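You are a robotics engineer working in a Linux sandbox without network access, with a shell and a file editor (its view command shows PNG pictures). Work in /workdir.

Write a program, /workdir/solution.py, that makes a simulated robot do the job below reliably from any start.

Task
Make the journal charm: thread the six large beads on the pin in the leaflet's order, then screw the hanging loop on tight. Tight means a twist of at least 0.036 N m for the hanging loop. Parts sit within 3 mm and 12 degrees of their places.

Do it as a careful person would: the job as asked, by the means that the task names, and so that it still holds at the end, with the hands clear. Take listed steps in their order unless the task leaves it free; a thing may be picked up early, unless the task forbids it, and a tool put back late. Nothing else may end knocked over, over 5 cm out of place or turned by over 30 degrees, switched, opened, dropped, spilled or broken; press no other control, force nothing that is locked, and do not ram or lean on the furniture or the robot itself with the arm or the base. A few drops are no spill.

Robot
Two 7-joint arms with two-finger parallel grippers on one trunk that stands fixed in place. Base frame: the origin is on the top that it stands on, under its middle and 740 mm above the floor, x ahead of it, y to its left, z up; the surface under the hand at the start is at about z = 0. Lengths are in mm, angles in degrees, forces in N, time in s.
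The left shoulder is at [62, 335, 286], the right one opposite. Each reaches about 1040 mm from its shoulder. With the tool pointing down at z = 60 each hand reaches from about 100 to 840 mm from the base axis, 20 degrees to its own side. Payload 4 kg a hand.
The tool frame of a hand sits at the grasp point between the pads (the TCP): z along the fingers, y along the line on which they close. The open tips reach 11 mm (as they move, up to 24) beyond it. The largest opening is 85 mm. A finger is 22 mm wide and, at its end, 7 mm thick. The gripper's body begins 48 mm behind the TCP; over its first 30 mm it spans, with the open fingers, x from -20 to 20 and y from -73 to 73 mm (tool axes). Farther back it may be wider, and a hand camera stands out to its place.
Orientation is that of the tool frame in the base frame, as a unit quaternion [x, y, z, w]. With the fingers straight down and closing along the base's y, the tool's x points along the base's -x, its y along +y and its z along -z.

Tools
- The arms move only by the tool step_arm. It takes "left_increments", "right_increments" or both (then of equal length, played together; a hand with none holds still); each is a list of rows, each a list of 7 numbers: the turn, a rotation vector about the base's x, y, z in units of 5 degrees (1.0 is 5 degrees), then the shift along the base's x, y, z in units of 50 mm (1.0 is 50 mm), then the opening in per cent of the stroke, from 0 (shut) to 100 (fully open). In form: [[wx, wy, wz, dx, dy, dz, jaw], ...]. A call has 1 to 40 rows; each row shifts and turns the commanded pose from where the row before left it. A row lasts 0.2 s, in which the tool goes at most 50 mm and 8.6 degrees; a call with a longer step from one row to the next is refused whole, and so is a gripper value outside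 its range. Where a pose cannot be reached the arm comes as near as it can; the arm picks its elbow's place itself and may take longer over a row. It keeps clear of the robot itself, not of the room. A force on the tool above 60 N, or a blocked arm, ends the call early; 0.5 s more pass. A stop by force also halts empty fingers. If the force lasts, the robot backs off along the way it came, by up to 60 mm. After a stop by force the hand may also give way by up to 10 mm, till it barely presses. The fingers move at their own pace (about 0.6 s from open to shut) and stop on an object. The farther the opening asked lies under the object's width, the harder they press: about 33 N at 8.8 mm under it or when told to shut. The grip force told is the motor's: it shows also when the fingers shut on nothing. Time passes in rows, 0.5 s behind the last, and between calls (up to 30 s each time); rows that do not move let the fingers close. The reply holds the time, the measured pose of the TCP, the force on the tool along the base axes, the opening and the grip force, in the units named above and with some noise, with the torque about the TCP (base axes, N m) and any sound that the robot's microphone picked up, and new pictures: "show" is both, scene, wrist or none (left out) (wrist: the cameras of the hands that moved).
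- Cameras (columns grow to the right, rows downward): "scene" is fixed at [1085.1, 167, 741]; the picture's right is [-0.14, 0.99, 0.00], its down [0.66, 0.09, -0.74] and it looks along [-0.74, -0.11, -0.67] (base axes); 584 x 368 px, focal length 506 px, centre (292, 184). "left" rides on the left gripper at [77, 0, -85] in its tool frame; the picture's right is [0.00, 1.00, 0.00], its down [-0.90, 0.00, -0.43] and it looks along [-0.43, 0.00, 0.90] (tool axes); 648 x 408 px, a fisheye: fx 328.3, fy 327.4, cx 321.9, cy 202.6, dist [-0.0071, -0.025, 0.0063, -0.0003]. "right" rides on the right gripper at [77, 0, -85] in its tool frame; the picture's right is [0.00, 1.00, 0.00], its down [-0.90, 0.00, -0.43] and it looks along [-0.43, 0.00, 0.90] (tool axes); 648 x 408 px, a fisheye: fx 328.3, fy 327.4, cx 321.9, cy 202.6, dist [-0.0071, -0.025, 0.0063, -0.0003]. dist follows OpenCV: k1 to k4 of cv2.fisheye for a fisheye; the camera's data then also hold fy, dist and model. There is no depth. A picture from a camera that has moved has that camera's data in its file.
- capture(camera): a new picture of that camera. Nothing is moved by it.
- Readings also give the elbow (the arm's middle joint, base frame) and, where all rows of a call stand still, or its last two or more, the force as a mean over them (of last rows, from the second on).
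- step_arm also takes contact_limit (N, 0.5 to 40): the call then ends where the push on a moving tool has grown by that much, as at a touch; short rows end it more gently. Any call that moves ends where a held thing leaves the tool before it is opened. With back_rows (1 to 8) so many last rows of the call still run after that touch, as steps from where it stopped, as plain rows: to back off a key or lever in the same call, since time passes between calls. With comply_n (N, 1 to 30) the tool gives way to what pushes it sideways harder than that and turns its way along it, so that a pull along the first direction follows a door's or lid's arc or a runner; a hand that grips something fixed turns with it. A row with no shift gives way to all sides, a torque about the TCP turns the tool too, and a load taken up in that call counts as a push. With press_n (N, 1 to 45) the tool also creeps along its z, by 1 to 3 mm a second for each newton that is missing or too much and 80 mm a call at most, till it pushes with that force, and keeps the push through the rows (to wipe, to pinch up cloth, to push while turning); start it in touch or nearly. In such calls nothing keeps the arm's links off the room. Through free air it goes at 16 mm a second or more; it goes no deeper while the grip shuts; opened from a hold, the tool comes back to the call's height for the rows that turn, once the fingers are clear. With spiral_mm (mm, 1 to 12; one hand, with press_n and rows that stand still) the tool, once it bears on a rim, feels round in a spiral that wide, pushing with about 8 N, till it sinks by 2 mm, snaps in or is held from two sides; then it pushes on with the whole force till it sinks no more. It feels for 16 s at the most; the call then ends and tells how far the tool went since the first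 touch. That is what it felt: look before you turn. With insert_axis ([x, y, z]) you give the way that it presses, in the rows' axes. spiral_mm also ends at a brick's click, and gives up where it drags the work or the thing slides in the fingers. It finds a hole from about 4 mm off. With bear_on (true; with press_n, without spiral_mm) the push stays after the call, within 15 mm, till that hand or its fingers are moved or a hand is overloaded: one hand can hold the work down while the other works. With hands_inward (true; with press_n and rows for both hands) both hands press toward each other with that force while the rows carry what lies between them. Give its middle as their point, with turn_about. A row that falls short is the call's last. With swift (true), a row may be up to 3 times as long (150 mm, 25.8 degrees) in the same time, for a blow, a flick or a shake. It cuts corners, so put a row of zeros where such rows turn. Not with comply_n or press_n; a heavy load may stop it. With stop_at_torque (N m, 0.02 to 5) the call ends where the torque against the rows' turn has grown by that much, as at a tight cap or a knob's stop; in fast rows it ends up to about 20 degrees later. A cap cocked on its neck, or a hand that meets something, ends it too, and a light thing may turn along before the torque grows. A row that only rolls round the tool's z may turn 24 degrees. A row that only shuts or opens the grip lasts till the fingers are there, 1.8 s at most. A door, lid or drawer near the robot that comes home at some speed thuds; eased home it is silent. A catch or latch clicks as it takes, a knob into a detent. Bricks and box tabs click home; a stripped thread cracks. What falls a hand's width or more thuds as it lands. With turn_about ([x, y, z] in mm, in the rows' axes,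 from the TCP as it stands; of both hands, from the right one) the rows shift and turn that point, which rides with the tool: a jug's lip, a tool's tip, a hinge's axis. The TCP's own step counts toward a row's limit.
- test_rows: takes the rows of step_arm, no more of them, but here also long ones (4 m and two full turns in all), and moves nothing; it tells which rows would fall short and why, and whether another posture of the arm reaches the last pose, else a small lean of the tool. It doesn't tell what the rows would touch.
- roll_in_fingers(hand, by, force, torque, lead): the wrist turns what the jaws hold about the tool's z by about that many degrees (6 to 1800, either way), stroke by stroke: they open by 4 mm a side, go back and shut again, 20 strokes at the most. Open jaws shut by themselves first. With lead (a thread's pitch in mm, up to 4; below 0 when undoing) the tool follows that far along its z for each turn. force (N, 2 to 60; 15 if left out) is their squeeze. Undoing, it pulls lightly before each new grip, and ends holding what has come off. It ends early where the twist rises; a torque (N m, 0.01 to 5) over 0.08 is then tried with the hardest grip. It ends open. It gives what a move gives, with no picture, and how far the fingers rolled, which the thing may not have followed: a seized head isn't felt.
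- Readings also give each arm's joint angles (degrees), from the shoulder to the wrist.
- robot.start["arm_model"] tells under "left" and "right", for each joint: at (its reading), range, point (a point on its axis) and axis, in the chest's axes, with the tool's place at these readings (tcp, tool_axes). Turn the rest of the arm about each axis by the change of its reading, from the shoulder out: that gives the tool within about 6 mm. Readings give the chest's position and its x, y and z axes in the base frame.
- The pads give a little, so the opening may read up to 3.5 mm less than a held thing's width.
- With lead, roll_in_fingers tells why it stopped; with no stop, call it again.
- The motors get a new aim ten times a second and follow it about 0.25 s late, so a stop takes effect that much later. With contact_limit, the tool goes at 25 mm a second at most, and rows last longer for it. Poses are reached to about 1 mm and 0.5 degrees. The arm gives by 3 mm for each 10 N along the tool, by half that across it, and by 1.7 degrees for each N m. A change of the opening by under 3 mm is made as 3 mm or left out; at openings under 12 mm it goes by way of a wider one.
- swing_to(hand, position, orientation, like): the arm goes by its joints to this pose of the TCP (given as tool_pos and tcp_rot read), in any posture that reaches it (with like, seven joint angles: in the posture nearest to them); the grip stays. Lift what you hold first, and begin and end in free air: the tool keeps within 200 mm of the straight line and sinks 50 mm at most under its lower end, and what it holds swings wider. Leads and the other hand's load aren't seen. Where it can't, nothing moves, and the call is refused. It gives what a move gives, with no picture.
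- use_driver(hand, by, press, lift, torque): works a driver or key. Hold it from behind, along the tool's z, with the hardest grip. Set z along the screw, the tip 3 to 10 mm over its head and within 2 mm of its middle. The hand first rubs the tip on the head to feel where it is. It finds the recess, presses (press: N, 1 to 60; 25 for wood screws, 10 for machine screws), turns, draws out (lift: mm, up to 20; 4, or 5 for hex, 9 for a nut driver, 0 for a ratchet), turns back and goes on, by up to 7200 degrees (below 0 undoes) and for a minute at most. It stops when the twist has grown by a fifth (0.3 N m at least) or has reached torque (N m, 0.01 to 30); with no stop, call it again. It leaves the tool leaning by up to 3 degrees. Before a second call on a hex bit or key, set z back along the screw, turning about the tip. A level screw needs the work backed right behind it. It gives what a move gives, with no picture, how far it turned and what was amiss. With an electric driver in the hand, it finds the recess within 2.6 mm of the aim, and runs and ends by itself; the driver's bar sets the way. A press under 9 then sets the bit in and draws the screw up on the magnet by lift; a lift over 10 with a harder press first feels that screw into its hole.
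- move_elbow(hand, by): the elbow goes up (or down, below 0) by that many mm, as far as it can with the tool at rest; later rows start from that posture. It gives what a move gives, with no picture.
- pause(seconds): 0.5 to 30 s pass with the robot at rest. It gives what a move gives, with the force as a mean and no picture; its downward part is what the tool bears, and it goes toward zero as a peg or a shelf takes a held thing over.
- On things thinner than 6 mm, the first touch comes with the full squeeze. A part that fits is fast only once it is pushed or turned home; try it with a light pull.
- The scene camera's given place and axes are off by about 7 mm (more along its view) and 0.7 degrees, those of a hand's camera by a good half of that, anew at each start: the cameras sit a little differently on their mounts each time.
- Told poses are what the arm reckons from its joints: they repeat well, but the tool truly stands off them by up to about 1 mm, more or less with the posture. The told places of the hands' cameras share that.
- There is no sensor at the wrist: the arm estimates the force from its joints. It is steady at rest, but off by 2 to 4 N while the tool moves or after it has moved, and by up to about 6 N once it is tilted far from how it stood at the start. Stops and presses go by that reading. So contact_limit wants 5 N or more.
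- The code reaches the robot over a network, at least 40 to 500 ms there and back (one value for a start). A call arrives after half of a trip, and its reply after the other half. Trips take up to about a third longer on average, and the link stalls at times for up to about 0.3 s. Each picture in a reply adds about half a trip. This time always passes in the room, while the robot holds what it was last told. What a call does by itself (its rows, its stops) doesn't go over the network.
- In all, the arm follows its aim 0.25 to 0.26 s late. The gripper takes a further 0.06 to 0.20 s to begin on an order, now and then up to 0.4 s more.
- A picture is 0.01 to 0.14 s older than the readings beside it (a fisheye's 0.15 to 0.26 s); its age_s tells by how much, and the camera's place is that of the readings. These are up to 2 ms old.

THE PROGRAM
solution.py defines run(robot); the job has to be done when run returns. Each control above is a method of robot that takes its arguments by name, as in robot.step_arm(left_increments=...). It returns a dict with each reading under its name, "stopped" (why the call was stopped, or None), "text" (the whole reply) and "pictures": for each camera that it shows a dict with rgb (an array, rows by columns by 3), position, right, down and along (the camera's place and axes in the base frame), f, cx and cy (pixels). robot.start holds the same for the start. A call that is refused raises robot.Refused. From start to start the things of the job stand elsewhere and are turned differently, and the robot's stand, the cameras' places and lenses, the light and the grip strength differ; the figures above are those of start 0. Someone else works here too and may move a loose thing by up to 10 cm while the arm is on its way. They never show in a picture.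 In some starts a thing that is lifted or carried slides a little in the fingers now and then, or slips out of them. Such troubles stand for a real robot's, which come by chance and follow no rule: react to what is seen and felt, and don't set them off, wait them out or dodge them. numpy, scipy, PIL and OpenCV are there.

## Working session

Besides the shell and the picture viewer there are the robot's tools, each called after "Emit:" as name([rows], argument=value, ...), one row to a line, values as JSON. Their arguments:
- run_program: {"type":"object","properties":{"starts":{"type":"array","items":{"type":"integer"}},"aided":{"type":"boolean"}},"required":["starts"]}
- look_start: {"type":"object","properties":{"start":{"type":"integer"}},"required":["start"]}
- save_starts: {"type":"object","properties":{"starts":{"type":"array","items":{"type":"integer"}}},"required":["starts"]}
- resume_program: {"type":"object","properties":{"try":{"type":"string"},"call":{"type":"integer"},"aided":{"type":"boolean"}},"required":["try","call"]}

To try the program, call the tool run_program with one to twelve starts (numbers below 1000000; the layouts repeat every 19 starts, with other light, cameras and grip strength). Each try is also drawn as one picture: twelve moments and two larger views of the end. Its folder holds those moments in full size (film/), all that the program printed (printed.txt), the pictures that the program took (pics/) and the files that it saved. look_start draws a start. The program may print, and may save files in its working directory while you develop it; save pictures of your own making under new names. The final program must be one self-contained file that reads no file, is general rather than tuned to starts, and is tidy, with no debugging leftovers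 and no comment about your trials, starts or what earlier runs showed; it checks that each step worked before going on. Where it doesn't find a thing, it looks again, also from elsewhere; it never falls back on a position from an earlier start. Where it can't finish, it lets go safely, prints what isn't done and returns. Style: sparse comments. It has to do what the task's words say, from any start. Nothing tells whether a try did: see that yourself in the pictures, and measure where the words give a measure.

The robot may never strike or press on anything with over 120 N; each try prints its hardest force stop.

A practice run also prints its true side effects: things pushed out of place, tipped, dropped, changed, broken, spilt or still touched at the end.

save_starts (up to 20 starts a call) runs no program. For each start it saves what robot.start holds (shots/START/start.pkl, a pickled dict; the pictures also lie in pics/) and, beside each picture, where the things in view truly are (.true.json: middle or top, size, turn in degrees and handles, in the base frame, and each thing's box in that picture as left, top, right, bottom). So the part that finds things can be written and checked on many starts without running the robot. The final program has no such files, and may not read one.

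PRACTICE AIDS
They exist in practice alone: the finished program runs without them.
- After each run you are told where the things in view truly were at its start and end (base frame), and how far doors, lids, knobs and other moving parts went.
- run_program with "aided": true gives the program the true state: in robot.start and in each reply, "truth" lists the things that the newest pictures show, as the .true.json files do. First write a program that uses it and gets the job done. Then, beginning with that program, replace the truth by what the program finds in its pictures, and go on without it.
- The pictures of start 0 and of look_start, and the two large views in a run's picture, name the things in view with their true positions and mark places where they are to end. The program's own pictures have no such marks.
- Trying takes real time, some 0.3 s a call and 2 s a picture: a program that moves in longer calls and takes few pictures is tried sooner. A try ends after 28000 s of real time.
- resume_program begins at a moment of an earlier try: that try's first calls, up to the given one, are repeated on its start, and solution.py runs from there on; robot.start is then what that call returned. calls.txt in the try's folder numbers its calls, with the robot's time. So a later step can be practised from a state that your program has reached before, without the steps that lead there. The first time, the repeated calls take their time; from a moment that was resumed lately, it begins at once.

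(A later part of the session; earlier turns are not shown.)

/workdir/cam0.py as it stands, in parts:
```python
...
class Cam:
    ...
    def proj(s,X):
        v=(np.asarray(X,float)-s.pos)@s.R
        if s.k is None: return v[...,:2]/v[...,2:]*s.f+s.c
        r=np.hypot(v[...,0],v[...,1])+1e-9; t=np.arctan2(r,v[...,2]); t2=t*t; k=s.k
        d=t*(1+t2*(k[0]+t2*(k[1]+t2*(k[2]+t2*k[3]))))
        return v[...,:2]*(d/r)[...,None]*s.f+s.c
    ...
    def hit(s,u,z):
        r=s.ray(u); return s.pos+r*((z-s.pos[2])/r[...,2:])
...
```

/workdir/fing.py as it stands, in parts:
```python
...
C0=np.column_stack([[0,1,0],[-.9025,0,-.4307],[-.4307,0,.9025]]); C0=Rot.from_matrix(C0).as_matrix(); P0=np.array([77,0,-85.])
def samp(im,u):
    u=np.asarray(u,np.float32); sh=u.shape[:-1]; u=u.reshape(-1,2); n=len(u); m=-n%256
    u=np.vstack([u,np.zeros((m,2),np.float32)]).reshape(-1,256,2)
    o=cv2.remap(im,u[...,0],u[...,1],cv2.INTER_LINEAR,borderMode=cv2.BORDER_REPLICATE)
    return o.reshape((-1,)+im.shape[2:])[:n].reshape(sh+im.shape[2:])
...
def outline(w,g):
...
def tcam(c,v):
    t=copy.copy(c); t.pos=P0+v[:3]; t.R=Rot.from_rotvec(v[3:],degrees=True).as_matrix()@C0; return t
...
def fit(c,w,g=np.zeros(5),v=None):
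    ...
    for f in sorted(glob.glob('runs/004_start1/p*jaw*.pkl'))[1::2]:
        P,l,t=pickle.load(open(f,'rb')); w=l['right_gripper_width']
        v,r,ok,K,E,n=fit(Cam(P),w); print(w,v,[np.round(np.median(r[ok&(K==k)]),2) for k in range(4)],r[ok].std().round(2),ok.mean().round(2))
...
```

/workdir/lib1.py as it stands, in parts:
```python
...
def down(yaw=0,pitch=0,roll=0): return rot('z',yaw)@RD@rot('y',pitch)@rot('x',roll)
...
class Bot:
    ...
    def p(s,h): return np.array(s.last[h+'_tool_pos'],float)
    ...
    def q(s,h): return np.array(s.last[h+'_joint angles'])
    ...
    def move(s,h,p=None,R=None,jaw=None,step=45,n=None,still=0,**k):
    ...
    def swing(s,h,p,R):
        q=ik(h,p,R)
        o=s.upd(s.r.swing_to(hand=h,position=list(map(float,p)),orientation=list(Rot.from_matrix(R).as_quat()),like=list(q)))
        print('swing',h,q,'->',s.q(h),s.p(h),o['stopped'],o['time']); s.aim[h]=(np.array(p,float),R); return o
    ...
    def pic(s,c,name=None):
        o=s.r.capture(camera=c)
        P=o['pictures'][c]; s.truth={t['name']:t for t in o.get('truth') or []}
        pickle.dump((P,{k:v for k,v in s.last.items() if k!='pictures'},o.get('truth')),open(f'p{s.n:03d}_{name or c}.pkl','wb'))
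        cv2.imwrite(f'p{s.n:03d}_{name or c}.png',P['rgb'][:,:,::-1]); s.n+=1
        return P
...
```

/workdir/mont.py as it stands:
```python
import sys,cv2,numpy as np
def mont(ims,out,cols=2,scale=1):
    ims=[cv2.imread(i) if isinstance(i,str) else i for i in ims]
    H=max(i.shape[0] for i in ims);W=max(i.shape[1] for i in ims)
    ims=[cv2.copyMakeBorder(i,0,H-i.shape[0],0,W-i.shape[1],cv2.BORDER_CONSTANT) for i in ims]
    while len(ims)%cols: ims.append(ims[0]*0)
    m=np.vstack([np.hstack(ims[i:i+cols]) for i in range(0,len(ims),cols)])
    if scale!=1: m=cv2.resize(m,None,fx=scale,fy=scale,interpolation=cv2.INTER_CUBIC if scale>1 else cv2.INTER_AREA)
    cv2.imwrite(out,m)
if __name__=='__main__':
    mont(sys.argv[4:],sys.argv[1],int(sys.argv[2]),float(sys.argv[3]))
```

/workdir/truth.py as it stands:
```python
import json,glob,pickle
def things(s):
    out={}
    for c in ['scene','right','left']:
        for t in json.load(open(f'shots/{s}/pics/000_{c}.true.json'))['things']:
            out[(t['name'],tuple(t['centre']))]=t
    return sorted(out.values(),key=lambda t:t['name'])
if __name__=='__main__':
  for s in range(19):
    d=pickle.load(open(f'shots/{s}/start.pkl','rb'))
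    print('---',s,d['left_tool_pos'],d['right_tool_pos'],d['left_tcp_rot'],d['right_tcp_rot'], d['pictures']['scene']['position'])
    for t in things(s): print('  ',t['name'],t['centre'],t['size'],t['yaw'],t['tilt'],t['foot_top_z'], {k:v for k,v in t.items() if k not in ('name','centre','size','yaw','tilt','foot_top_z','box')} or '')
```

```bash
cd /workdir; cat > ex5.py <<'E'
def run(robot):
    b=Bot(robot)
    rng=np.random.default_rng(1)
    for h,o,sg in(('right','left',1),('left','right',-1)):
        b.move(o,b.p(o)*[1,1,0]+[0,0,400]); b.swing(o,[310,330*sg,400],down(90*sg))
        b.move(h,b.p(h)*[1,1,0]+[0,0,400]); b.swing(h,[480,45,350],down(-30*sg))
        jaws=[100,100,70,40,25,18,100,14,100,25,55,100,30,100,20,100]
        for i,(yaw,pitch) in enumerate([(-30,0),(-30,25),(-30,-25),(-75,0),(-75,30),(-75,-30),(-120,0),(-120,30),(-120,-25),(-165,0),(-165,-25),(-210,0),(-210,-25),(-250,0),(-180,0),(-90,0)]):
            R=down(yaw*sg,pitch)
            b.move(h,[500,45,200]); b.move(h,np.array([500,45,132])-R[:,2]*40+rng.uniform(-10,10,3)*[1,1,0],R,jaw=jaws[i],still=2); b.pic(h,h); print(b.q(h))
        b.move(h,[500,45,300])
E
cat lib1.py ex5.py > solution.py
```

```text
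(no output)
```

Emit:
run_program(starts=[1,7], aided=true)

```text
start 1: the program ran to its end; ended at 172 s after 106 calls; force stops 0; side effects: none; picture: runs/009_start1/film.png
truly, at the start (base frame, mm): large black bead middle [724.0, 95.0, 11.0], turned -85.0 degrees; large teal bead middle [285.0, 125.0, 13.0], turned 97.0 degrees; large cream bead middle [483.0, -95.0, 8.0], turned -49.0 degrees; large red bead middle [492.0, -47.0, 8.0], turned 105.0 degrees; large blue bead middle [547.0, 177.0, 6.0], turned 148.0 degrees; large yellow bead middle [632.0, 10.0, 12.0], turned 70.0 degrees; hanging loop middle [639.0, -55.0, 11.0], turned 155.0 degrees; charm pin middle [500.0, 45.0, 67.0], turned 180.0 degrees; leaflet middle [609.0, -303.0, 133.0], turned 177.0 degrees; cork coaster middle [332.0, 108.0, 3.0], turned 164.0 degrees; small teal bead middle [359.0, 74.0, 11.0], turned 164.0 degrees; small red bead middle [654.0, 47.0, 11.0], turned -174.0 degrees; cork coaster middle [697.0, 21.0, 3.0], turned -174.0 degrees
truly, at the end (base frame, mm): large black bead middle [724.0, 95.0, 11.0], turned -85.0 degrees; large teal bead middle [285.0, 125.0, 13.0], turned 97.0 degrees; large cream bead middle [483.0, -95.0, 8.0], turned -49.0 degrees; large red bead middle [492.0, -47.0, 8.0], turned 105.0 degrees; large blue bead middle [547.0, 177.0, 6.0], turned 148.0 degrees; large yellow bead middle [632.0, 10.0, 12.0], turned 70.0 degrees; hanging loop middle [639.0, -55.0, 11.0], turned 155.0 degrees; charm pin middle [500.0, 45.0, 67.0], turned 180.0 degrees; small teal bead middle [359.0, 74.0, 11.0], turned 164.0 degrees; small red bead middle [654.0, 47.0, 11.0], turned -174.0 degrees; cork coaster middle [332.0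, 108.0, 3.0], turned 164.0 degrees; cork coaster middle [697.0, 21.0, 3.0], turned -174.0 degrees; leaflet middle [609.0, -303.0, 133.0], turned 177.0 degrees
swing left [-0.   -8.78  0.   97.35  0.   91.43 90.  ] -> [-3.1 -8.8 -2.2 97.3 -0.3 91.4 91. ] [310.  330.5 400.4] None 6.3
swing right [ 41.76  36.58   0.    46.88  -0.    96.54 108.24] -> [ 41.6  36.7  -0.2  46.7   0.2  96.7 108.2] [480.3  44.9 349.8] None 10.4
[ 40.8  43.6  -0.4  66.8   0.3  69.6 108.7]
[ 23.6  55.4  -9.7  49.3 -13.5  88.5 121.9]
[61.2 40.8 12.2 79.2 19.7 58.5 87.8]
[47.  42.  11.1 70.2 -8.  68.3 69.4]
[ 20.   39.6  -6.   84.6 -31.8  55.3  98.8]
[60.1 58.6 19.1 45.5  9.  93.9 56.9]
[ 50.8  42.3  20.2  71.  -14.2  69.2  29.5]
[ 37.7  27.2   7.4 108.7 -46.5  23.7  67.9]
[ 44.4  70.9   8.2  12.5  -0.6 117.5  19.5]
[ 48.9  39.2  14.8  75.8  -8.9  63.1 -18.6]
[ 37.2  64.3  10.2  27.6 -15.9 109.5 -18.5]
[ 53.5  43.3  23.9  69.6 -14.4  69.1 -60.6]
[ 35.1  50.7  14.   57.4 -28.7  86.9 -49.6]
[ 59.2  44.6  33.4  70.1 -20.8  72.1 -97.1]
[ 49.8  40.6  16.9  73.4 -10.1  65.2 -33. ]
[34.4 41.  -8.2 72.1  3.1 65.  48.2]
swing right [ 0.   -8.78  0.   97.35 -0.   91.43 90.  ] -> [ 3.5 -9.1  3.3 97.6  0.3 91.3 89.7] [ 309.9 -329.9  399.9] None 92.2
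swing left [ 34.16  27.34   0.    62.68   0.    89.98 115.84] -> [ 34.5  27.3   0.7  62.8  -0.3  89.8 116.3] [479.7  44.4 349.6] None 96.4
[ 32.9  34.5   0.5  84.1  -0.3  61.3 117.7]
[ 17.9  49.5  -6.   61.3 -15.1  85.1 131.2]
[59.5 33.  14.5 94.9 22.  49.5 88.4]
[39.1 36.1 12.9 81.8 -8.6 63.1 80.1]
[ 13.8  36.1  -1.1  91.3 -35.1  58.3 110.7]
[58.8 49.2 22.3 67.  10.1 80.4 60.3]
[ 47.1  35.9  23.9  84.  -15.6  63.3  39.7]
[ 19.3  24.9  -2.5 112.7 -43.9  24.9  76. ]
[ 45.7  58.5  22.6  43.6  -6.9 102.2  30.4]
[ 50.8  36.2  29.8  85.2 -19.4  63.7  -1.9]
[ 35.8  59.1  24.6  42.9 -23.1 106.1  -4.3]
[ 56.3  38.6  40.7  85.  -26.4  65.9 -41. ]
[ 34.5  51.5  31.   61.8 -39.3  93.3 -34.3]
[ 61.6  41.6  50.2  84.5 -33.4  69.2 -76.5]
[ 51.6  38.7  32.2  81.3 -21.4  66.1 -16.3]
[40.  34.9 10.5 83.5 -6.9 62.3 61.9]

start 7: the program ran to its end; ended at 132 s after 106 calls; force stops 0; side effects: none; picture: runs/009_start7/film.png
truly, at the start (base frame, mm): large black bead middle [389.0, 207.0, 5.0], turned -31.0 degrees; large teal bead middle [445.0, -72.0, 7.0], turned -139.0 degrees; large cream bead middle [266.0, -85.0, 8.0], turned -137.0 degrees; large red bead middle [461.0, 144.0, 8.0], turned -88.0 degrees; large blue bead middle [564.0, -117.0, 6.0], turned 1.0 degrees; large yellow bead middle [565.0, 186.0, 6.0], turned 15.0 degrees; hanging loop middle [521.0, -135.0, 6.0], turned 102.0 degrees; charm pin middle [500.0, 45.0, 67.0], turned 180.0 degrees; small teal bead middle [370.0, 20.0, 11.0], turned -180.0 degrees; leaflet middle [460.0, -298.0, 133.0], turned -171.0 degrees; cork coaster middle [335.0, 45.0, 3.0], turned -180.0 degrees; small red bead middle [625.0, 75.0, 11.0], turned 180.0 degrees; cork coaster middle [665.0, 45.0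, 3.0], turned -180.0 degrees
truly, at the end (base frame, mm): large black bead middle [389.0, 207.0, 5.0], turned -31.0 degrees; large teal bead middle [445.0, -72.0, 7.0], turned -139.0 degrees; large cream bead middle [266.0, -85.0, 8.0], turned -137.0 degrees; large red bead middle [461.0, 144.0, 8.0], turned -88.0 degrees; large blue bead middle [564.0, -117.0, 6.0], turned 1.0 degrees; large yellow bead middle [565.0, 186.0, 6.0], turned 15.0 degrees; hanging loop middle [521.0, -135.0, 6.0], turned 102.0 degrees; charm pin middle [500.0, 45.0, 67.0], turned 180.0 degrees; small red bead middle [625.0, 75.0, 11.0], turned 180.0 degrees; small teal bead middle [370.0, 20.0, 11.0], turned -180.0 degrees; cork coaster middle [335.0, 45.0, 3.0], turned -180.0 degrees; cork coaster middle [665.0, 45.0, 3.0], turned -180.0 degrees; leaflet middle [460.0, -298.0, 133.0], turned -171.0 degrees
swing left [-0.   -8.78  0.   97.35  0.   91.43 90.  ] -> [-1.2 -8.8 -1.  97.5  0.1 91.3 90.3] [309.8 329.7 399.5] None 5.0
swing right [ 41.76  36.58   0.    46.88  -0.    96.54 108.24] -> [ 41.8  36.6   0.2  46.9  -0.1  96.5 108.6] [479.7  45.5 349.6] None 9.1
[ 41.   43.5   0.1  67.1   0.   69.5 109.2]
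[ 23.8  55.4  -9.1  49.2 -13.9  88.6 122.3]
[61.3 40.9 12.2 79.2 19.7 58.6 87.7]
[46.9 42.1 11.2 69.9 -8.1 68.7 69.2]
[ 21.   39.4  -4.3  84.8 -33.   55.5  99.9]
[60.  58.8 19.1 45.1  8.9 94.3 56.9]
[ 50.8  42.3  20.2  71.  -14.3  69.3  29.6]
[ 38.3  27.1   8.1 108.7 -46.5  23.9  67.8]
[ 44.2  70.8   7.4  12.8   0.  117.2  19.3]
[ 48.4  39.3  13.9  75.5  -8.3  63.4 -19. ]
[ 37.3  63.7   9.5  28.7 -15.1 108.5 -18.5]
[ 53.9  43.5  24.6  69.4 -14.8  69.4 -60.3]
[ 35.6  50.9  14.8  57.1 -28.9  87.3 -49.5]
[ 59.1  44.9  33.7  69.7 -21.3  72.7 -96.8]
[ 49.4  40.7  15.8  73.2  -8.9  65.2 -34. ]
[34.8 41.3 -7.9 71.5  3.  65.7 48.1]
swing right [ 0.   -8.78  0.   97.35 -0.   91.43 90.  ] -> [-0.2 -8.9  0.  97.5  0.2 91.3 90.4] [ 309.4 -330.6  399.9] None 71.8
swing left [ 34.16  27.34   0.    62.68   0.    89.98 115.84] -> [ 34.5  27.3   0.7  62.8  -0.3  89.8 116.3] [479.9  44.8 349.6] None 75.1
[ 32.9  34.5   0.6  84.3  -0.4  61.1 117.7]
[ 17.4  49.7  -7.3  61.2 -14.   85.  130.3]
[59.4 32.9 14.3 95.1 22.2 49.3 88.3]
[39.2 36.1 12.8 81.8 -8.4 63.1 80.1]
[ 13.6  35.9  -1.6  91.7 -34.8  57.6 110.5]
[58.5 48.9 21.8 67.3 10.3 80.1 60. ]
[ 46.8  36.   23.3  83.9 -14.9  63.4  39.3]
[ 18.5  25.   -3.3 112.9 -44.2  24.6  76.6]
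[ 45.7  58.5  22.9  43.5  -7.1 102.2  30.5]
[ 51.   36.2  30.2  85.2 -19.5  63.7  -2.1]
[ 36.   59.1  24.9  42.9 -23.2 106.   -4.2]
[ 56.1  38.7  40.6  84.9 -26.5  66.2 -40.8]
[ 34.6  51.5  31.4  61.9 -39.7  93.3 -34.1]
[ 61.8  41.9  50.6  84.3 -33.4  69.5 -76.5]
[ 51.5  38.8  32.2  81.2 -21.4  66.3 -16.2]
[40.2 34.8 10.4 83.6 -6.6 62.1 61.4]
```

```bash
cd /workdir; cat > ba.py <<'E'
from fing import *
import sys
def blob(c,X,D,col):
    u=c.proj(X); r=c.f[0]*D/2/np.linalg.norm(X-c.pos)
    if not(30<u[0]<618 and 25<u[1]<380): return None
    for it in range(3):
        W=int(r*1.5+(18 if it==0 else 4)); x0,y0=int(u[0])-W,int(u[1])-W
        if x0<0 or y0<0 or x0+2*W>=648 or y0+2*W>=408: return None
        p=c.rgb[y0:y0+2*W+1,x0:x0+2*W+1].astype(float)+6
        s={'red':np.log(p[...,0]/p[...,1]),'blue':np.log(p[...,2]/p[...,0]),'teal':np.log(p[...,1]/p[...,0])}[col]
        bg=np.median(np.r_[s[0],s[-1],s[:,0],s[:,-1]]); fg=np.sort(s.ravel())[-int(r*r)]
        if fg-bg<.4: return None
        s=cv2.resize(s,None,fx=4,fy=4,interpolation=cv2.INTER_LINEAR)
        m=(s>bg+.35*(fg-bg)).astype(np.uint8); cs=cv2.findContours(m,cv2.RETR_EXTERNAL,cv2.CHAIN_APPROX_NONE)[0]
        M=cv2.moments(cv2.convexHull(max(cs,key=cv2.contourArea)))
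        u=np.array([M['m10'],M['m01']])/M['m00']/4-.375+[x0,y0]
    a=M['m00']/16/(np.pi*r*r)
    return u if .85<a<1.5 else None
for run in ('009_start1','009_start7'):
  for h in('right','left'):
    data=[pickle.load(open(f,'rb')) for f in sorted(glob.glob(f'runs/{run}/p*_{h}.pkl'))]
    T={}
    for d in data:
        for t in d[2]:
            if t['name'].split()[-2] in('red','blue','teal') and np.linalg.norm(np.array(t['centre'])-[500,45,0])<190: T[t['name']]=t
    names=list(T); X0=np.array([T[n]['centre'] for n in names])
    obs=[]
    for i,(P,l,t) in enumerate(data):
        c=Cam(P)
        for j,n in enumerate(names):
            u=blob(c,X0[j],T[n]['size'][0],n.split()[-2])
            if u is not None: obs.append((i,j,u))
    for mode in('cam','tool'):
      for freef in (0,1):
        base=[]
        for P,l,t in data:
            c=Cam(P)
            if mode=='cam': R=c.R@C0.T; base.append((c,R,c.pos-R@P0))
            else: base.append((c,Rot.from_quat(l[h+'_tcp_rot']).as_matrix(),np.array(l[h+'_tool_pos'])))
        def f(v):
            X=v[7:].reshape(-1,3); out=[]; cs=[]
            for c,R,p in base: t=tcam(c,v[:6]); t.f=c.f*(1+v[6]*freef/100); cs.append(t)
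            for i,j,u in obs: c,R,p=base[i]; out.append(cs[i].proj(R.T@(X[j]-p))-u)
            return np.r_[np.ravel(out),v[6]*.001]
        r=least_squares(f,np.r_[np.zeros(7),X0.ravel()],loss='soft_l1',f_scale=.5)
        print(run,h,mode,len(obs),r.x[:7],'med',np.median(abs(r.fun)).round(2),'dX',(r.x[7:].reshape(-1,3)-X0).mean(0))
        if mode=='cam' and not freef: pickle.dump(r.x[:6],open(f'runs/{run}/mount_{h}.pk','wb'))
E
python3 ba.py
```

```text
Traceback (most recent call last):
  File "/workdir/ba.py", line 25, in <module>
    if t['name'].split()[-2] in('red','blue','teal') and np.linalg.norm(np.array(t['centre'])-[500,45,0])<190: T[t['name']]=t
       ~~~~~~~~~~~~~~~~~^^^^
IndexError: list index out of range
```

```bash
cd /workdir; sed -i "s/if t\['name'\].split()\[-2\] in/if 'bead' in t['name'] and t['name'].split()[-2] in/" ba.py; python3 ba.py
```

```text
009_start1 right cam 39 [  3.68  -0.24 -10.49  -0.16  -0.1    0.05   0.  ] med 0.1 dX [ 0.65 -0.34 -0.06]
009_start1 right cam 39 [  3.65  -0.24 -10.44  -0.16  -0.1    0.05  -0.02] med 0.1 dX [ 0.65 -0.33 -0.06]
009_start1 right tool 39 [ 3.02 -0.05 -8.11 -0.09 -0.16  0.04  0.  ] med 0.1 dX [-0.01  0.14  0.2 ]
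009_start1 right tool 39 [ 3.89 -0.03 -9.7  -0.09 -0.18  0.04  0.58] med 0.1 dX [-0.04  0.12  0.16]
009_start1 left cam 42 [-0.76  1.19 -3.66  0.05  0.02 -0.08 -0.  ] med 0.14 dX [-0.43 -0.07  0.36]
009_start1 left cam 42 [ 2.66  1.32 -9.63  0.08 -0.07 -0.07  2.19] med 0.13 dX [-0.52 -0.19  0.03]
009_start1 left tool 42 [-0.68  1.34 -3.79  0.09  0.08 -0.06  0.  ] med 0.17 dX [-0.29  0.03 -0.21]
009_start1 left tool 42 [  3.1    1.53 -10.37   0.12  -0.02  -0.05   2.4 ] med 0.17 dX [-0.39 -0.11 -0.57]
009_start7 right cam 50 [-2.39  2.13  4.52  0.19  0.24  0.49 -0.  ] med 0.16 dX [0.92 0.86 1.55]
009_start7 right cam 50 [ 0.32  2.19 -0.19  0.2   0.15  0.49  1.74] med 0.16 dX [0.85 0.94 1.2 ]
009_start7 right tool 50 [-1.4   2.17  3.57  0.13  0.21  0.58  0.  ] med 0.17 dX [ 0.98 -0.12 -0.33]
009_start7 right tool 50 [-0.09  2.2   1.24  0.13  0.17  0.58  0.84] med 0.18 dX [ 0.95 -0.08 -0.5 ]
009_start7 left cam 49 [-6.27 -1.55  2.92 -0.28 -0.24  0.06  0.  ] med 0.13 dX [-0.69 -0.26  0.52]
009_start7 left cam 49 [-3.05 -1.63 -2.82 -0.29 -0.32  0.06  2.04] med 0.12 dX [-0.75 -0.21  0.06]
009_start7 left tool 49 [-6.65 -1.31  3.82 -0.28 -0.16  0.17  0.  ] med 0.17 dX [-0.2  -0.34  0.61]
009_start7 left tool 49 [-4.21 -1.4  -0.54 -0.29 -0.22  0.16  1.57] med 0.16 dX [-0.24 -0.29  0.29]
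```

```bash
cd /workdir; python3 - <<'E'
from fing import *
for run,h in (('009_start1','right'),('009_start7','right')):
    for f in sorted(glob.glob(f'runs/{run}/p*_{h}.pkl')):
        P,l,t=pickle.load(open(f,'rb')); c=Cam(P); R=c.R@C0.T; p=c.pos-R@P0; Rt=Rot.from_quat(l[h+'_tcp_rot']).as_matrix()
        print(np.array(l[h+'_tool_pos']),p-l[h+'_tool_pos'],Rt.T@(p-l[h+'_tool_pos']),Rot.from_matrix(R@Rt.T).as_rotvec(degrees=True))
E
```

```text
[500.7  54.  171.5] [ 0.81 -0.5  -0.36] [-0.95 -0.03  0.36] [-0.13  0.04 -0.05]
[523.5  32.6 168.7] [ 0.58 -0.2  -0.64] [-0.82  0.12  0.32] [-0.1  -0.02 -0.07]
[491.6  51.1 169.1] [ 1.53 -0.94 -0.52] [-1.42 -0.05  1.23] [-0.14 -0.01 -0.04]
[490.5  49.4 172. ] [ 0.64 -0.83 -0.39] [-0.97  0.4   0.39] [-0.08  0.01 -0.02]
[501.4  30.6 166.9] [ 0.35  0.27 -0.74] [-0.22  0.41  0.72] [-0.14  0.07 -0.07]
[493.5  56.5 167. ] [ 0.94 -1.39 -0.32] [-1.21  0.54  1.07] [-0.12  0.03 -0.11]
[494.   39.4 172.2] [ 0.63 -0.59 -0.52] [-0.19  0.84  0.52] [-0.13  0.06  0.01]
[485.7  26.  167.4] [ 0.54 -0.16 -0.43] [-0.1   0.54  0.43] [-0.13  0.05  0.02]
[516.   61.  171.2] [-0.48 -0.48 -0.74] [-0.33 -0.18  0.93] [-0.05  0.12  0.03]
[493.7  35.2 174.2] [ 0.5  -0.52 -0.67] [0.31 0.63 0.69] [-0.16  0.02  0.  ]
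[515.8  38.8 170.8] [-0.5  -0.29 -0.09] [-0.48  0.15  0.3 ] [-0.07 -0.05 -0.07]
[504.4  43.9 174.3] [ 0.17  0.26 -0.72] [-0.02 -0.31  0.72] [-0.18 -0.06 -0.01]
[504.2  33.8 171.2] [ 0.04  0.34 -0.76] [ 0.16 -0.31  0.75] [-0.19  0.02 -0.01]
[489.6  45.1 174.1] [ 0.3   0.29 -0.9 ] [-0.22 -0.38  0.89] [-0.15 -0.08  0.05]
[500.1  37.5 174.8] [ 0.39  0.16 -0.64] [ 0.36 -0.16  0.66] [-0.18 -0.04 -0.05]
[498.4  42.6 174.5] [ 0.77 -0.62 -0.64] [-0.65  0.76  0.61] [-0.06  0.1  -0.01]
[499.7  53.9 171.6] [0.07 0.31 0.13] [ 0.1   0.3  -0.13] [ 0.05  0.03 -0.01]
[523.7  32.3 168.9] [-0.14  0.74 -0.07] [0.41 0.58 0.27] [ 0.1   0.07 -0.05]
[491.   51.2 168.5] [ 0.38  0.41 -0.4 ] [0.05 0.54 0.41] [0.08 0.07 0.03]
[490.5  49.1 172.5] [-0.18  0.7  -0.26] [0.72 0.01 0.26] [ 0.1  -0.01  0.07]
[502.1  30.6 166.9] [-0.3   0.7  -0.08] [ 0.62 -0.1   0.44] [0.05 0.07 0.04]
[492.9  56.5 166.8] [-0.09  0.01  0.02] [ 0.01 -0.08 -0.03] [0.17 0.08 0.06]
[494.2  39.8 173.3] [-0.11  0.15 -0.4 ] [ 0.08 -0.17  0.4 ] [-0.   -0.06  0.12]
[484.9  26.2 167.6] [-0.09  0.67 -0.16] [ 0.38 -0.41  0.4 ] [ 0.02 -0.06 -0.02]
[516.3  61.1 170.4] [-0.58  0.72 -0.15] [ 0.36 -0.86  0.02] [ 0.1  -0.06  0.08]
[494.1  34.8 174.4] [-0.09  0.54  0.02] [ 0.06 -0.55 -0.02] [-0.01 -0.02  0.02]
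[514.9  39.  170.9] [-0.43  0.53 -0.19] [-0.18 -0.62  0.28] [ 0.01 -0.04  0.02]
[504.2  44.5 174.1] [-0.27  0.6   0.18] [-0.52 -0.39 -0.21] [0.07 0.08 0.03]
[504.5  33.8 170.9] [-0.71  0.5   0.17] [-0.87 -0.08  0.16] [-0.03  0.03  0.01]
[490.1  45.1 173.7] [-0.1   0.42  0.11] [-0.43 -0.05 -0.13] [-0.04 -0.01  0.07]
[500.4  37.6 174.1] [-0.28  0.66  0.37] [-0.26 -0.66 -0.39] [0.12 0.03 0.04]
[498.3  42.6 174.2] [-0.01  0.41  0.26] [ 0.42 -0.01 -0.24] [ 0.1  -0.07 -0.03]
```

```bash
cd /workdir; cat > fing2.py <<'E'
from fing import *
D=[]
for run in ('009_start1','009_start7'):
  for h in('right','left'):
    m=pickle.load(open(f'runs/{run}/mount_{h}.pk','rb'))
    for f in sorted(glob.glob(f'runs/{run}/p*_{h}.pkl')):
        P,l,t=pickle.load(open(f,'rb')); w=l[h+'_gripper_width']; c=Cam(P)
        v,r,ok,K,E,n=fit(c,w); D.append((run+h,m,c,w,ok,K,E,n))
keys=sorted({d[0] for d in D}); M={d[0]:d[1] for d in D}
ws=[12,21,34,47,60,85]
def f(x,ret=0):
    g=x[:5]; out=[]
    for k,m,c,w,ok,K,E,n in D:
        t=x[11+3*keys.index(k):][:3]; gg=g.copy(); gg[0]+=np.interp(w,ws,np.r_[x[5:10],0]); 
        X,N,T,K=outline(w*(1+x[10]/100),gg); out.append(((tcam(c,np.r_[m[:3]+t,m[3:]]).proj(X)-E)*n).sum(1)*ok)
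    if ret: return out
    return np.r_[np.concatenate(out),x[11:]*.5,x[10]*3]
r=least_squares(f,np.zeros(23),loss='soft_l1',f_scale=.2); print(r.x[:5],r.x[5:11]); print(r.x[11:].reshape(-1,3))
o=f(r.x,1)
for d,e in list(zip(D,o))[:16]: print(d[3],np.array([np.median(e[d[4]&(d[5]==k)]) for k in range(4)]),e.std().round(2))
print(o[0])
E
python3 fing2.py 2>&1 | grep -v -i "warn\|ret"
```

```text
[-0.24  0.09  1.28  0.21  0.17] [ 0.28  0.27  0.15  1.52  2.01 -0.03]
[[ 1.24 -0.51  0.08]
 [ 0.44 -0.2   1.44]
 [ 1.21 -0.35 -0.08]
 [ 1.83 -0.21 -1.66]]
85.2 [-0.12 -0.05 -0.    0.31] 0.18
85.2 [-0.07 -0.11 -0.01  0.23] 0.18
60.0 [0.16 0.22 0.11  nan] 0.2
34.0 [0.23 0.23 0.15 0.03] 0.16
21.2 [ 1.16 -0.02 -7.52  0.17] 2.15
15.2 [0.16 0.11 0.16 0.32] 0.19
85.2 [0.1  0.1  0.04 0.03] 0.14
12.4 [ 1.05 -0.1  -4.77  0.1 ] 1.07
85.2 [-0.07 -0.1   0.04  0.06] 0.23
20.8 [ 0.14  0.03  0.22 -0.02] 0.19
46.8 [ 0.01 -0.07  0.06  0.02] 0.12
84.8 [-0.02  0.02 -0.1   0.07] 0.16
25.6 [-0.29 -0.11  0.05  0.05] 0.18
84.8 [ 0.09  0.07  0.11 -0.1 ] 0.13
17.2 [0.15 0.13 0.15 0.21] 0.25
85.2 [ 0.09  0.04 -0.02 -0.75] 0.29
[-0.05 -0.02 -0.31 -0.04 -0.37 -0.15 -0.25 -0.05 -0.09 -0.01 -0.22 -0.02  0.09 -0.03 -0.07  0.08 -0.03 -0.13 -0.03 -0.11 -0.4  -0.38  0.44  0.58 -0.04 -0.16 -0.05 -0.2
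 -0.1  -0.03 -0.13 -0.06 -0.16  0.   -0.24 -0.19 -0.06 -0.21 -0.02 -0.22 -0.04  0.04  0.23  0.21  0.03  0.05  0.13  0.17]
```

```bash
cd /workdir; cat > geo.py <<'E'
from fing import *
from mont import mont
def true_cam(run,f,h):
    P,l,t=pickle.load(open(f,'rb')); c=Cam(P); m=pickle.load(open(f'runs/{run}/mount_{h}.pk','rb'))
    R=c.R@C0.T; p=c.pos-R@P0; t=tcam(c,m); c.pos=p+R@t.pos; c.R=R@t.R; return c
if __name__=='__main__':
  S=[Cam(pickle.load(open(f'shots/{s}/start.pkl','rb'))['pictures']['scene']) for s in range(19)]
  print([ (s,round(S[s].f[0])) for s in range(19)])
  ims=[]
  for s in(0,3,8,12,15,16):
    im=S[s].rgb[:,:,::-1].copy()
    for z in range(0,900,50):
        u=S[s].proj([0,0,z]); cv2.circle(im,tuple(int(x) for x in u),2,(0,0,255),-1)
    for x in range(-100,101,50):
        u=S[s].proj([x,0,0]); cv2.circle(im,tuple(int(x) for x in u),2,(0,255,0),-1)
    ims.append(im)
  mont(ims,'pics/a.png',3)
  # leaflet
  P,l,t=pickle.load(open('runs/002_start0/p000_leaflet.pkl','rb')); c=Cam(P)
  P1,l1,t=pickle.load(open('runs/002_start0/p001_hanging.pkl','rb'))
  v,*_=fit(Cam(P1),85.1); print(v)
  R=c.R@C0.T; p=c.pos-R@P0; c.pos=p+R@(P0+v[:3])
  for u in((133,57),(510,55)): print(c.hit(u,0))
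  d=pickle.load(open('shots/0/start.pkl','rb'))
  ims=[]
  for ang in(50,55,60):
    U,V=np.meshgrid(np.arange(-230,230,1.),np.arange(330,-20,-1.)); a=np.radians(ang)
    X=np.stack([458-U,-238.5-V*np.cos(a),V*np.sin(a)],-1); ims.append(samp(c.rgb,c.proj(X))[:,:,::-1])
  mont(ims,'pics/b.png',3,1.2)
E
python3 geo.py 2>&1 | grep -v -i "warn\|ret"
```

```text
[(0, 506), (1, 506), (2, 488), (3, 506), (4, 471), (5, 420), (6, 506), (7, 506), (8, 506), (9, 506), (10, 506), (11, 506), (12, 448), (13, 506), (14, 481), (15, 485), (16, 506), (17, 492), (18, 483)]
[-4.39  1.05  4.79 -0.02 -0.06 -0.01]
[ 246.44 -239.22    0.  ]
[ 670.48 -237.74    0.  ]
```

View /workdir/pics/a.png

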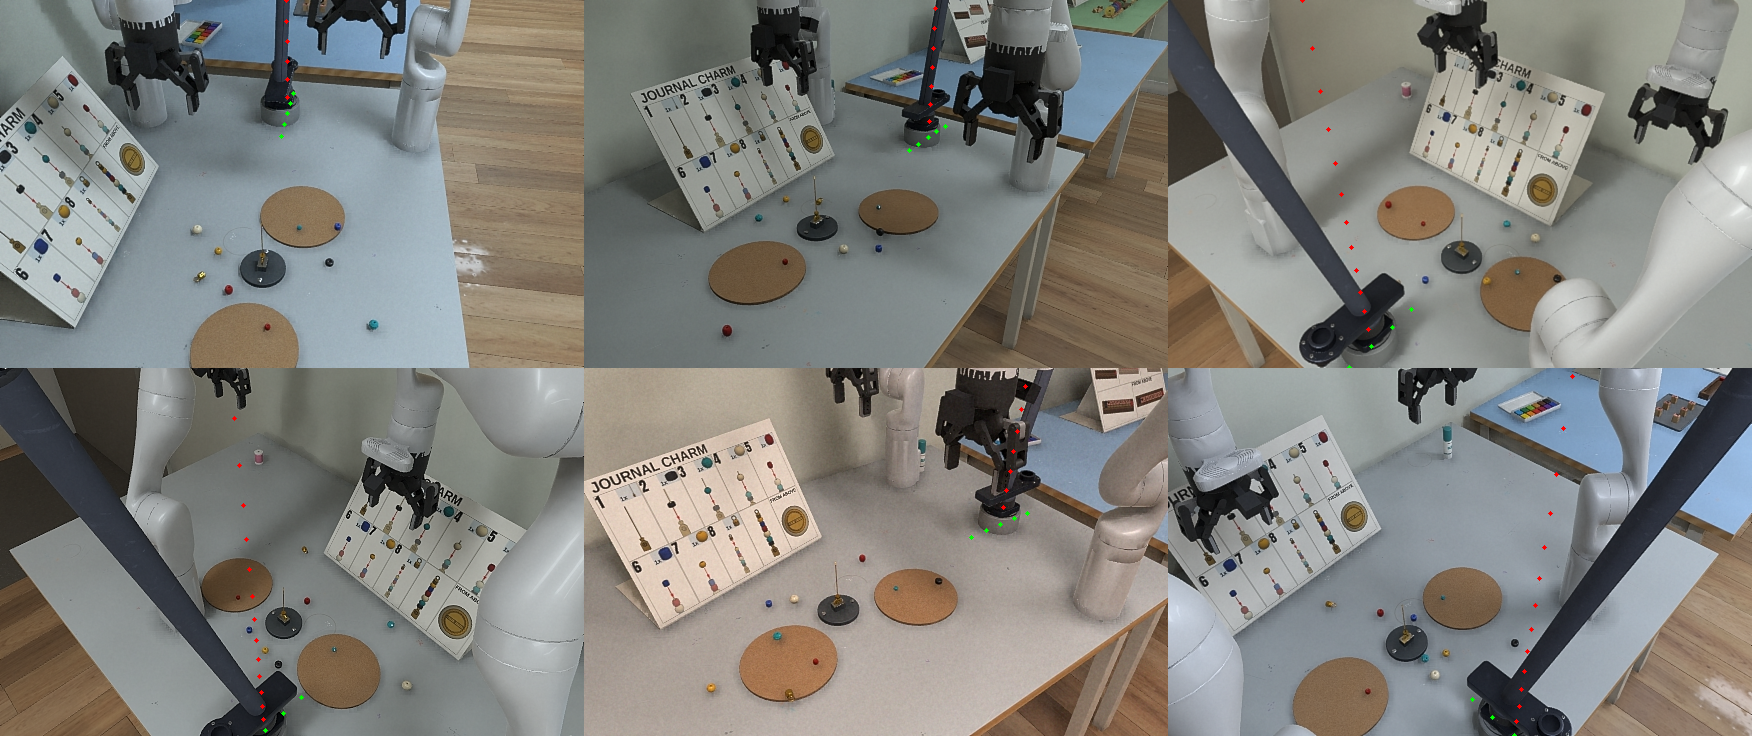

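View /workdir/pics/b.png

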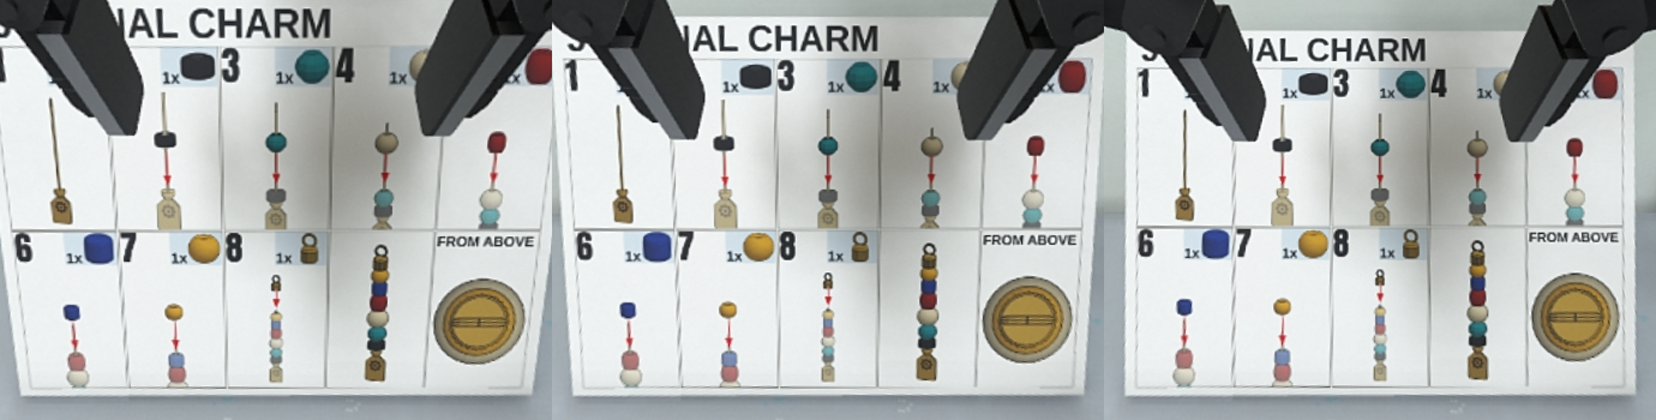

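```bash
cd /workdir; cat > col.py <<'E'
from fing import *
import json
from truth import things
from PIL import Image, ImageDraw
def logc(rgb): return np.log(rgb.astype(np.float32)+8)
rows=[]
items=[]
for s in range(19):
    d=pickle.load(open(f'shots/{s}/start.pkl','rb'))
    for h in('left','right'): items.append((Cam(d['pictures'][h]),things(s),fit(Cam(d['pictures'][h]),85.1)[0]))
for run in('009_start1','009_start7'):
    for f in sorted(glob.glob(f'runs/{run}/p*.pkl'))[::2]:
        P,l,t=pickle.load(open(f,'rb')); items.append((Cam(P),t,pickle.load(open(f'runs/{run}/mount_{f.split("_")[-1][:-4]}.pk','rb'))))
for c,T,v in items:
    R=c.R@C0.T; c.pos=c.pos+R@v[:3]
    L=logc(c.rgb); ab=np.dstack([L[...,0]-L[...,1],L[...,1]-L[...,2]]); I=L.mean(2)
    m=(np.abs(ab).max(2)<.2)&(I>4.4); m[300:]=0; w=np.median(ab[m],0)
    co=[np.array(t['centre']) for t in T if 'cork' in t['name']]
    for t in T:
        if not('bead' in t['name'] or 'loop' in t['name'] or 'cork' in t['name']): continue
        X=np.array(t['centre']); u=c.proj(X); r=c.f[0]*min(t['size'][0],20)/2/np.linalg.norm(X-c.pos)
        if not(40<u[0]<600 and 15<u[1]<240): continue
        a=np.linspace(0,6.28,24); cir=np.c_[np.cos(a),np.sin(a)]
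        p=np.concatenate([u+cir*r*k for k in(.2,.4,.6)]); q=u+cir*r*1.8
        on=any(np.hypot(*(X-k)[:2])<86 for k in co)
        rows.append((t['name'].replace('large ','').replace('small ',''),*(np.median(samp(ab,p),0)-w),np.median(samp(I,p))-np.median(samp(I,q)),on,np.median(samp(I,p))-np.median(I[m])))
cols={'black bead':'black','teal bead':'teal','cream bead':'gray','red bead':'red','blue bead':'blue','yellow bead':'orange','hanging loop':'green','cork coaster':'brown'}
im=Image.new('RGB',(1500,750),'white'); D=ImageDraw.Draw(im)
for n,a,b,i,on,ia in rows:
    x,y=330+a*200,520-b*250; D.ellipse([x-2,y-2,x+2,y+2],fill=cols[n])
    x,y=1050+b*220,220-i*250; (D.rectangle if on else D.ellipse)([x-2,y-2,x+2,y+2],outline=cols[n],fill=None if on else cols[n])
D.line([330,0,330,750],fill='gray');D.line([0,520,750,520],fill='gray');D.line([1050,0,1050,750],fill='gray');D.line([760,220,1500,220],fill='gray'); im.save('pics/a.png')
for n in cols:
    A=np.array([r[1:] for r in rows if r[0]==n],float); print(n,len(A),np.percentile(A[:,[0,1,2,4]],[5,50,95],axis=0).T.ravel())
E
python3 col.py 2>&1 | grep -v -i "warn\|ret"
```

```text
black bead 34 [-0.    0.02  0.07 -0.03 -0.01  0.04 -1.24 -0.91 -0.54 -1.31 -1.06 -0.7 ]
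teal bead 80 [-1.   -0.76  0.1  -0.05 -0.02  0.19 -0.55 -0.34  0.02 -0.8  -0.65 -0.45]
cream bead 45 [ 0.05  0.08  0.1   0.11  0.15  0.2  -0.1   0.16  0.26 -0.28 -0.03  0.11]
red bead 76 [ 0.32  1.08  1.27  0.01  0.07  0.26 -1.12 -0.83 -0.27 -1.3  -1.02 -0.54]
blue bead 44 [-0.27 -0.22 -0.05 -0.62 -0.54 -0.19 -0.92 -0.54 -0.37 -0.97 -0.66 -0.4 ]
yellow bead 38 [ 0.17  0.26  0.29  0.39  0.86  1.02 -0.64 -0.24  0.08 -0.62 -0.37 -0.25]
hanging loop 38 [ 0.11  0.23  0.3   0.22  0.68  0.94 -0.65 -0.44 -0.14 -0.99 -0.72 -0.24]
cork coaster 61 [ 0.25  0.26  0.27  0.29  0.31  0.32 -0.01 -0.    0.01 -0.47 -0.36 -0.29]
```

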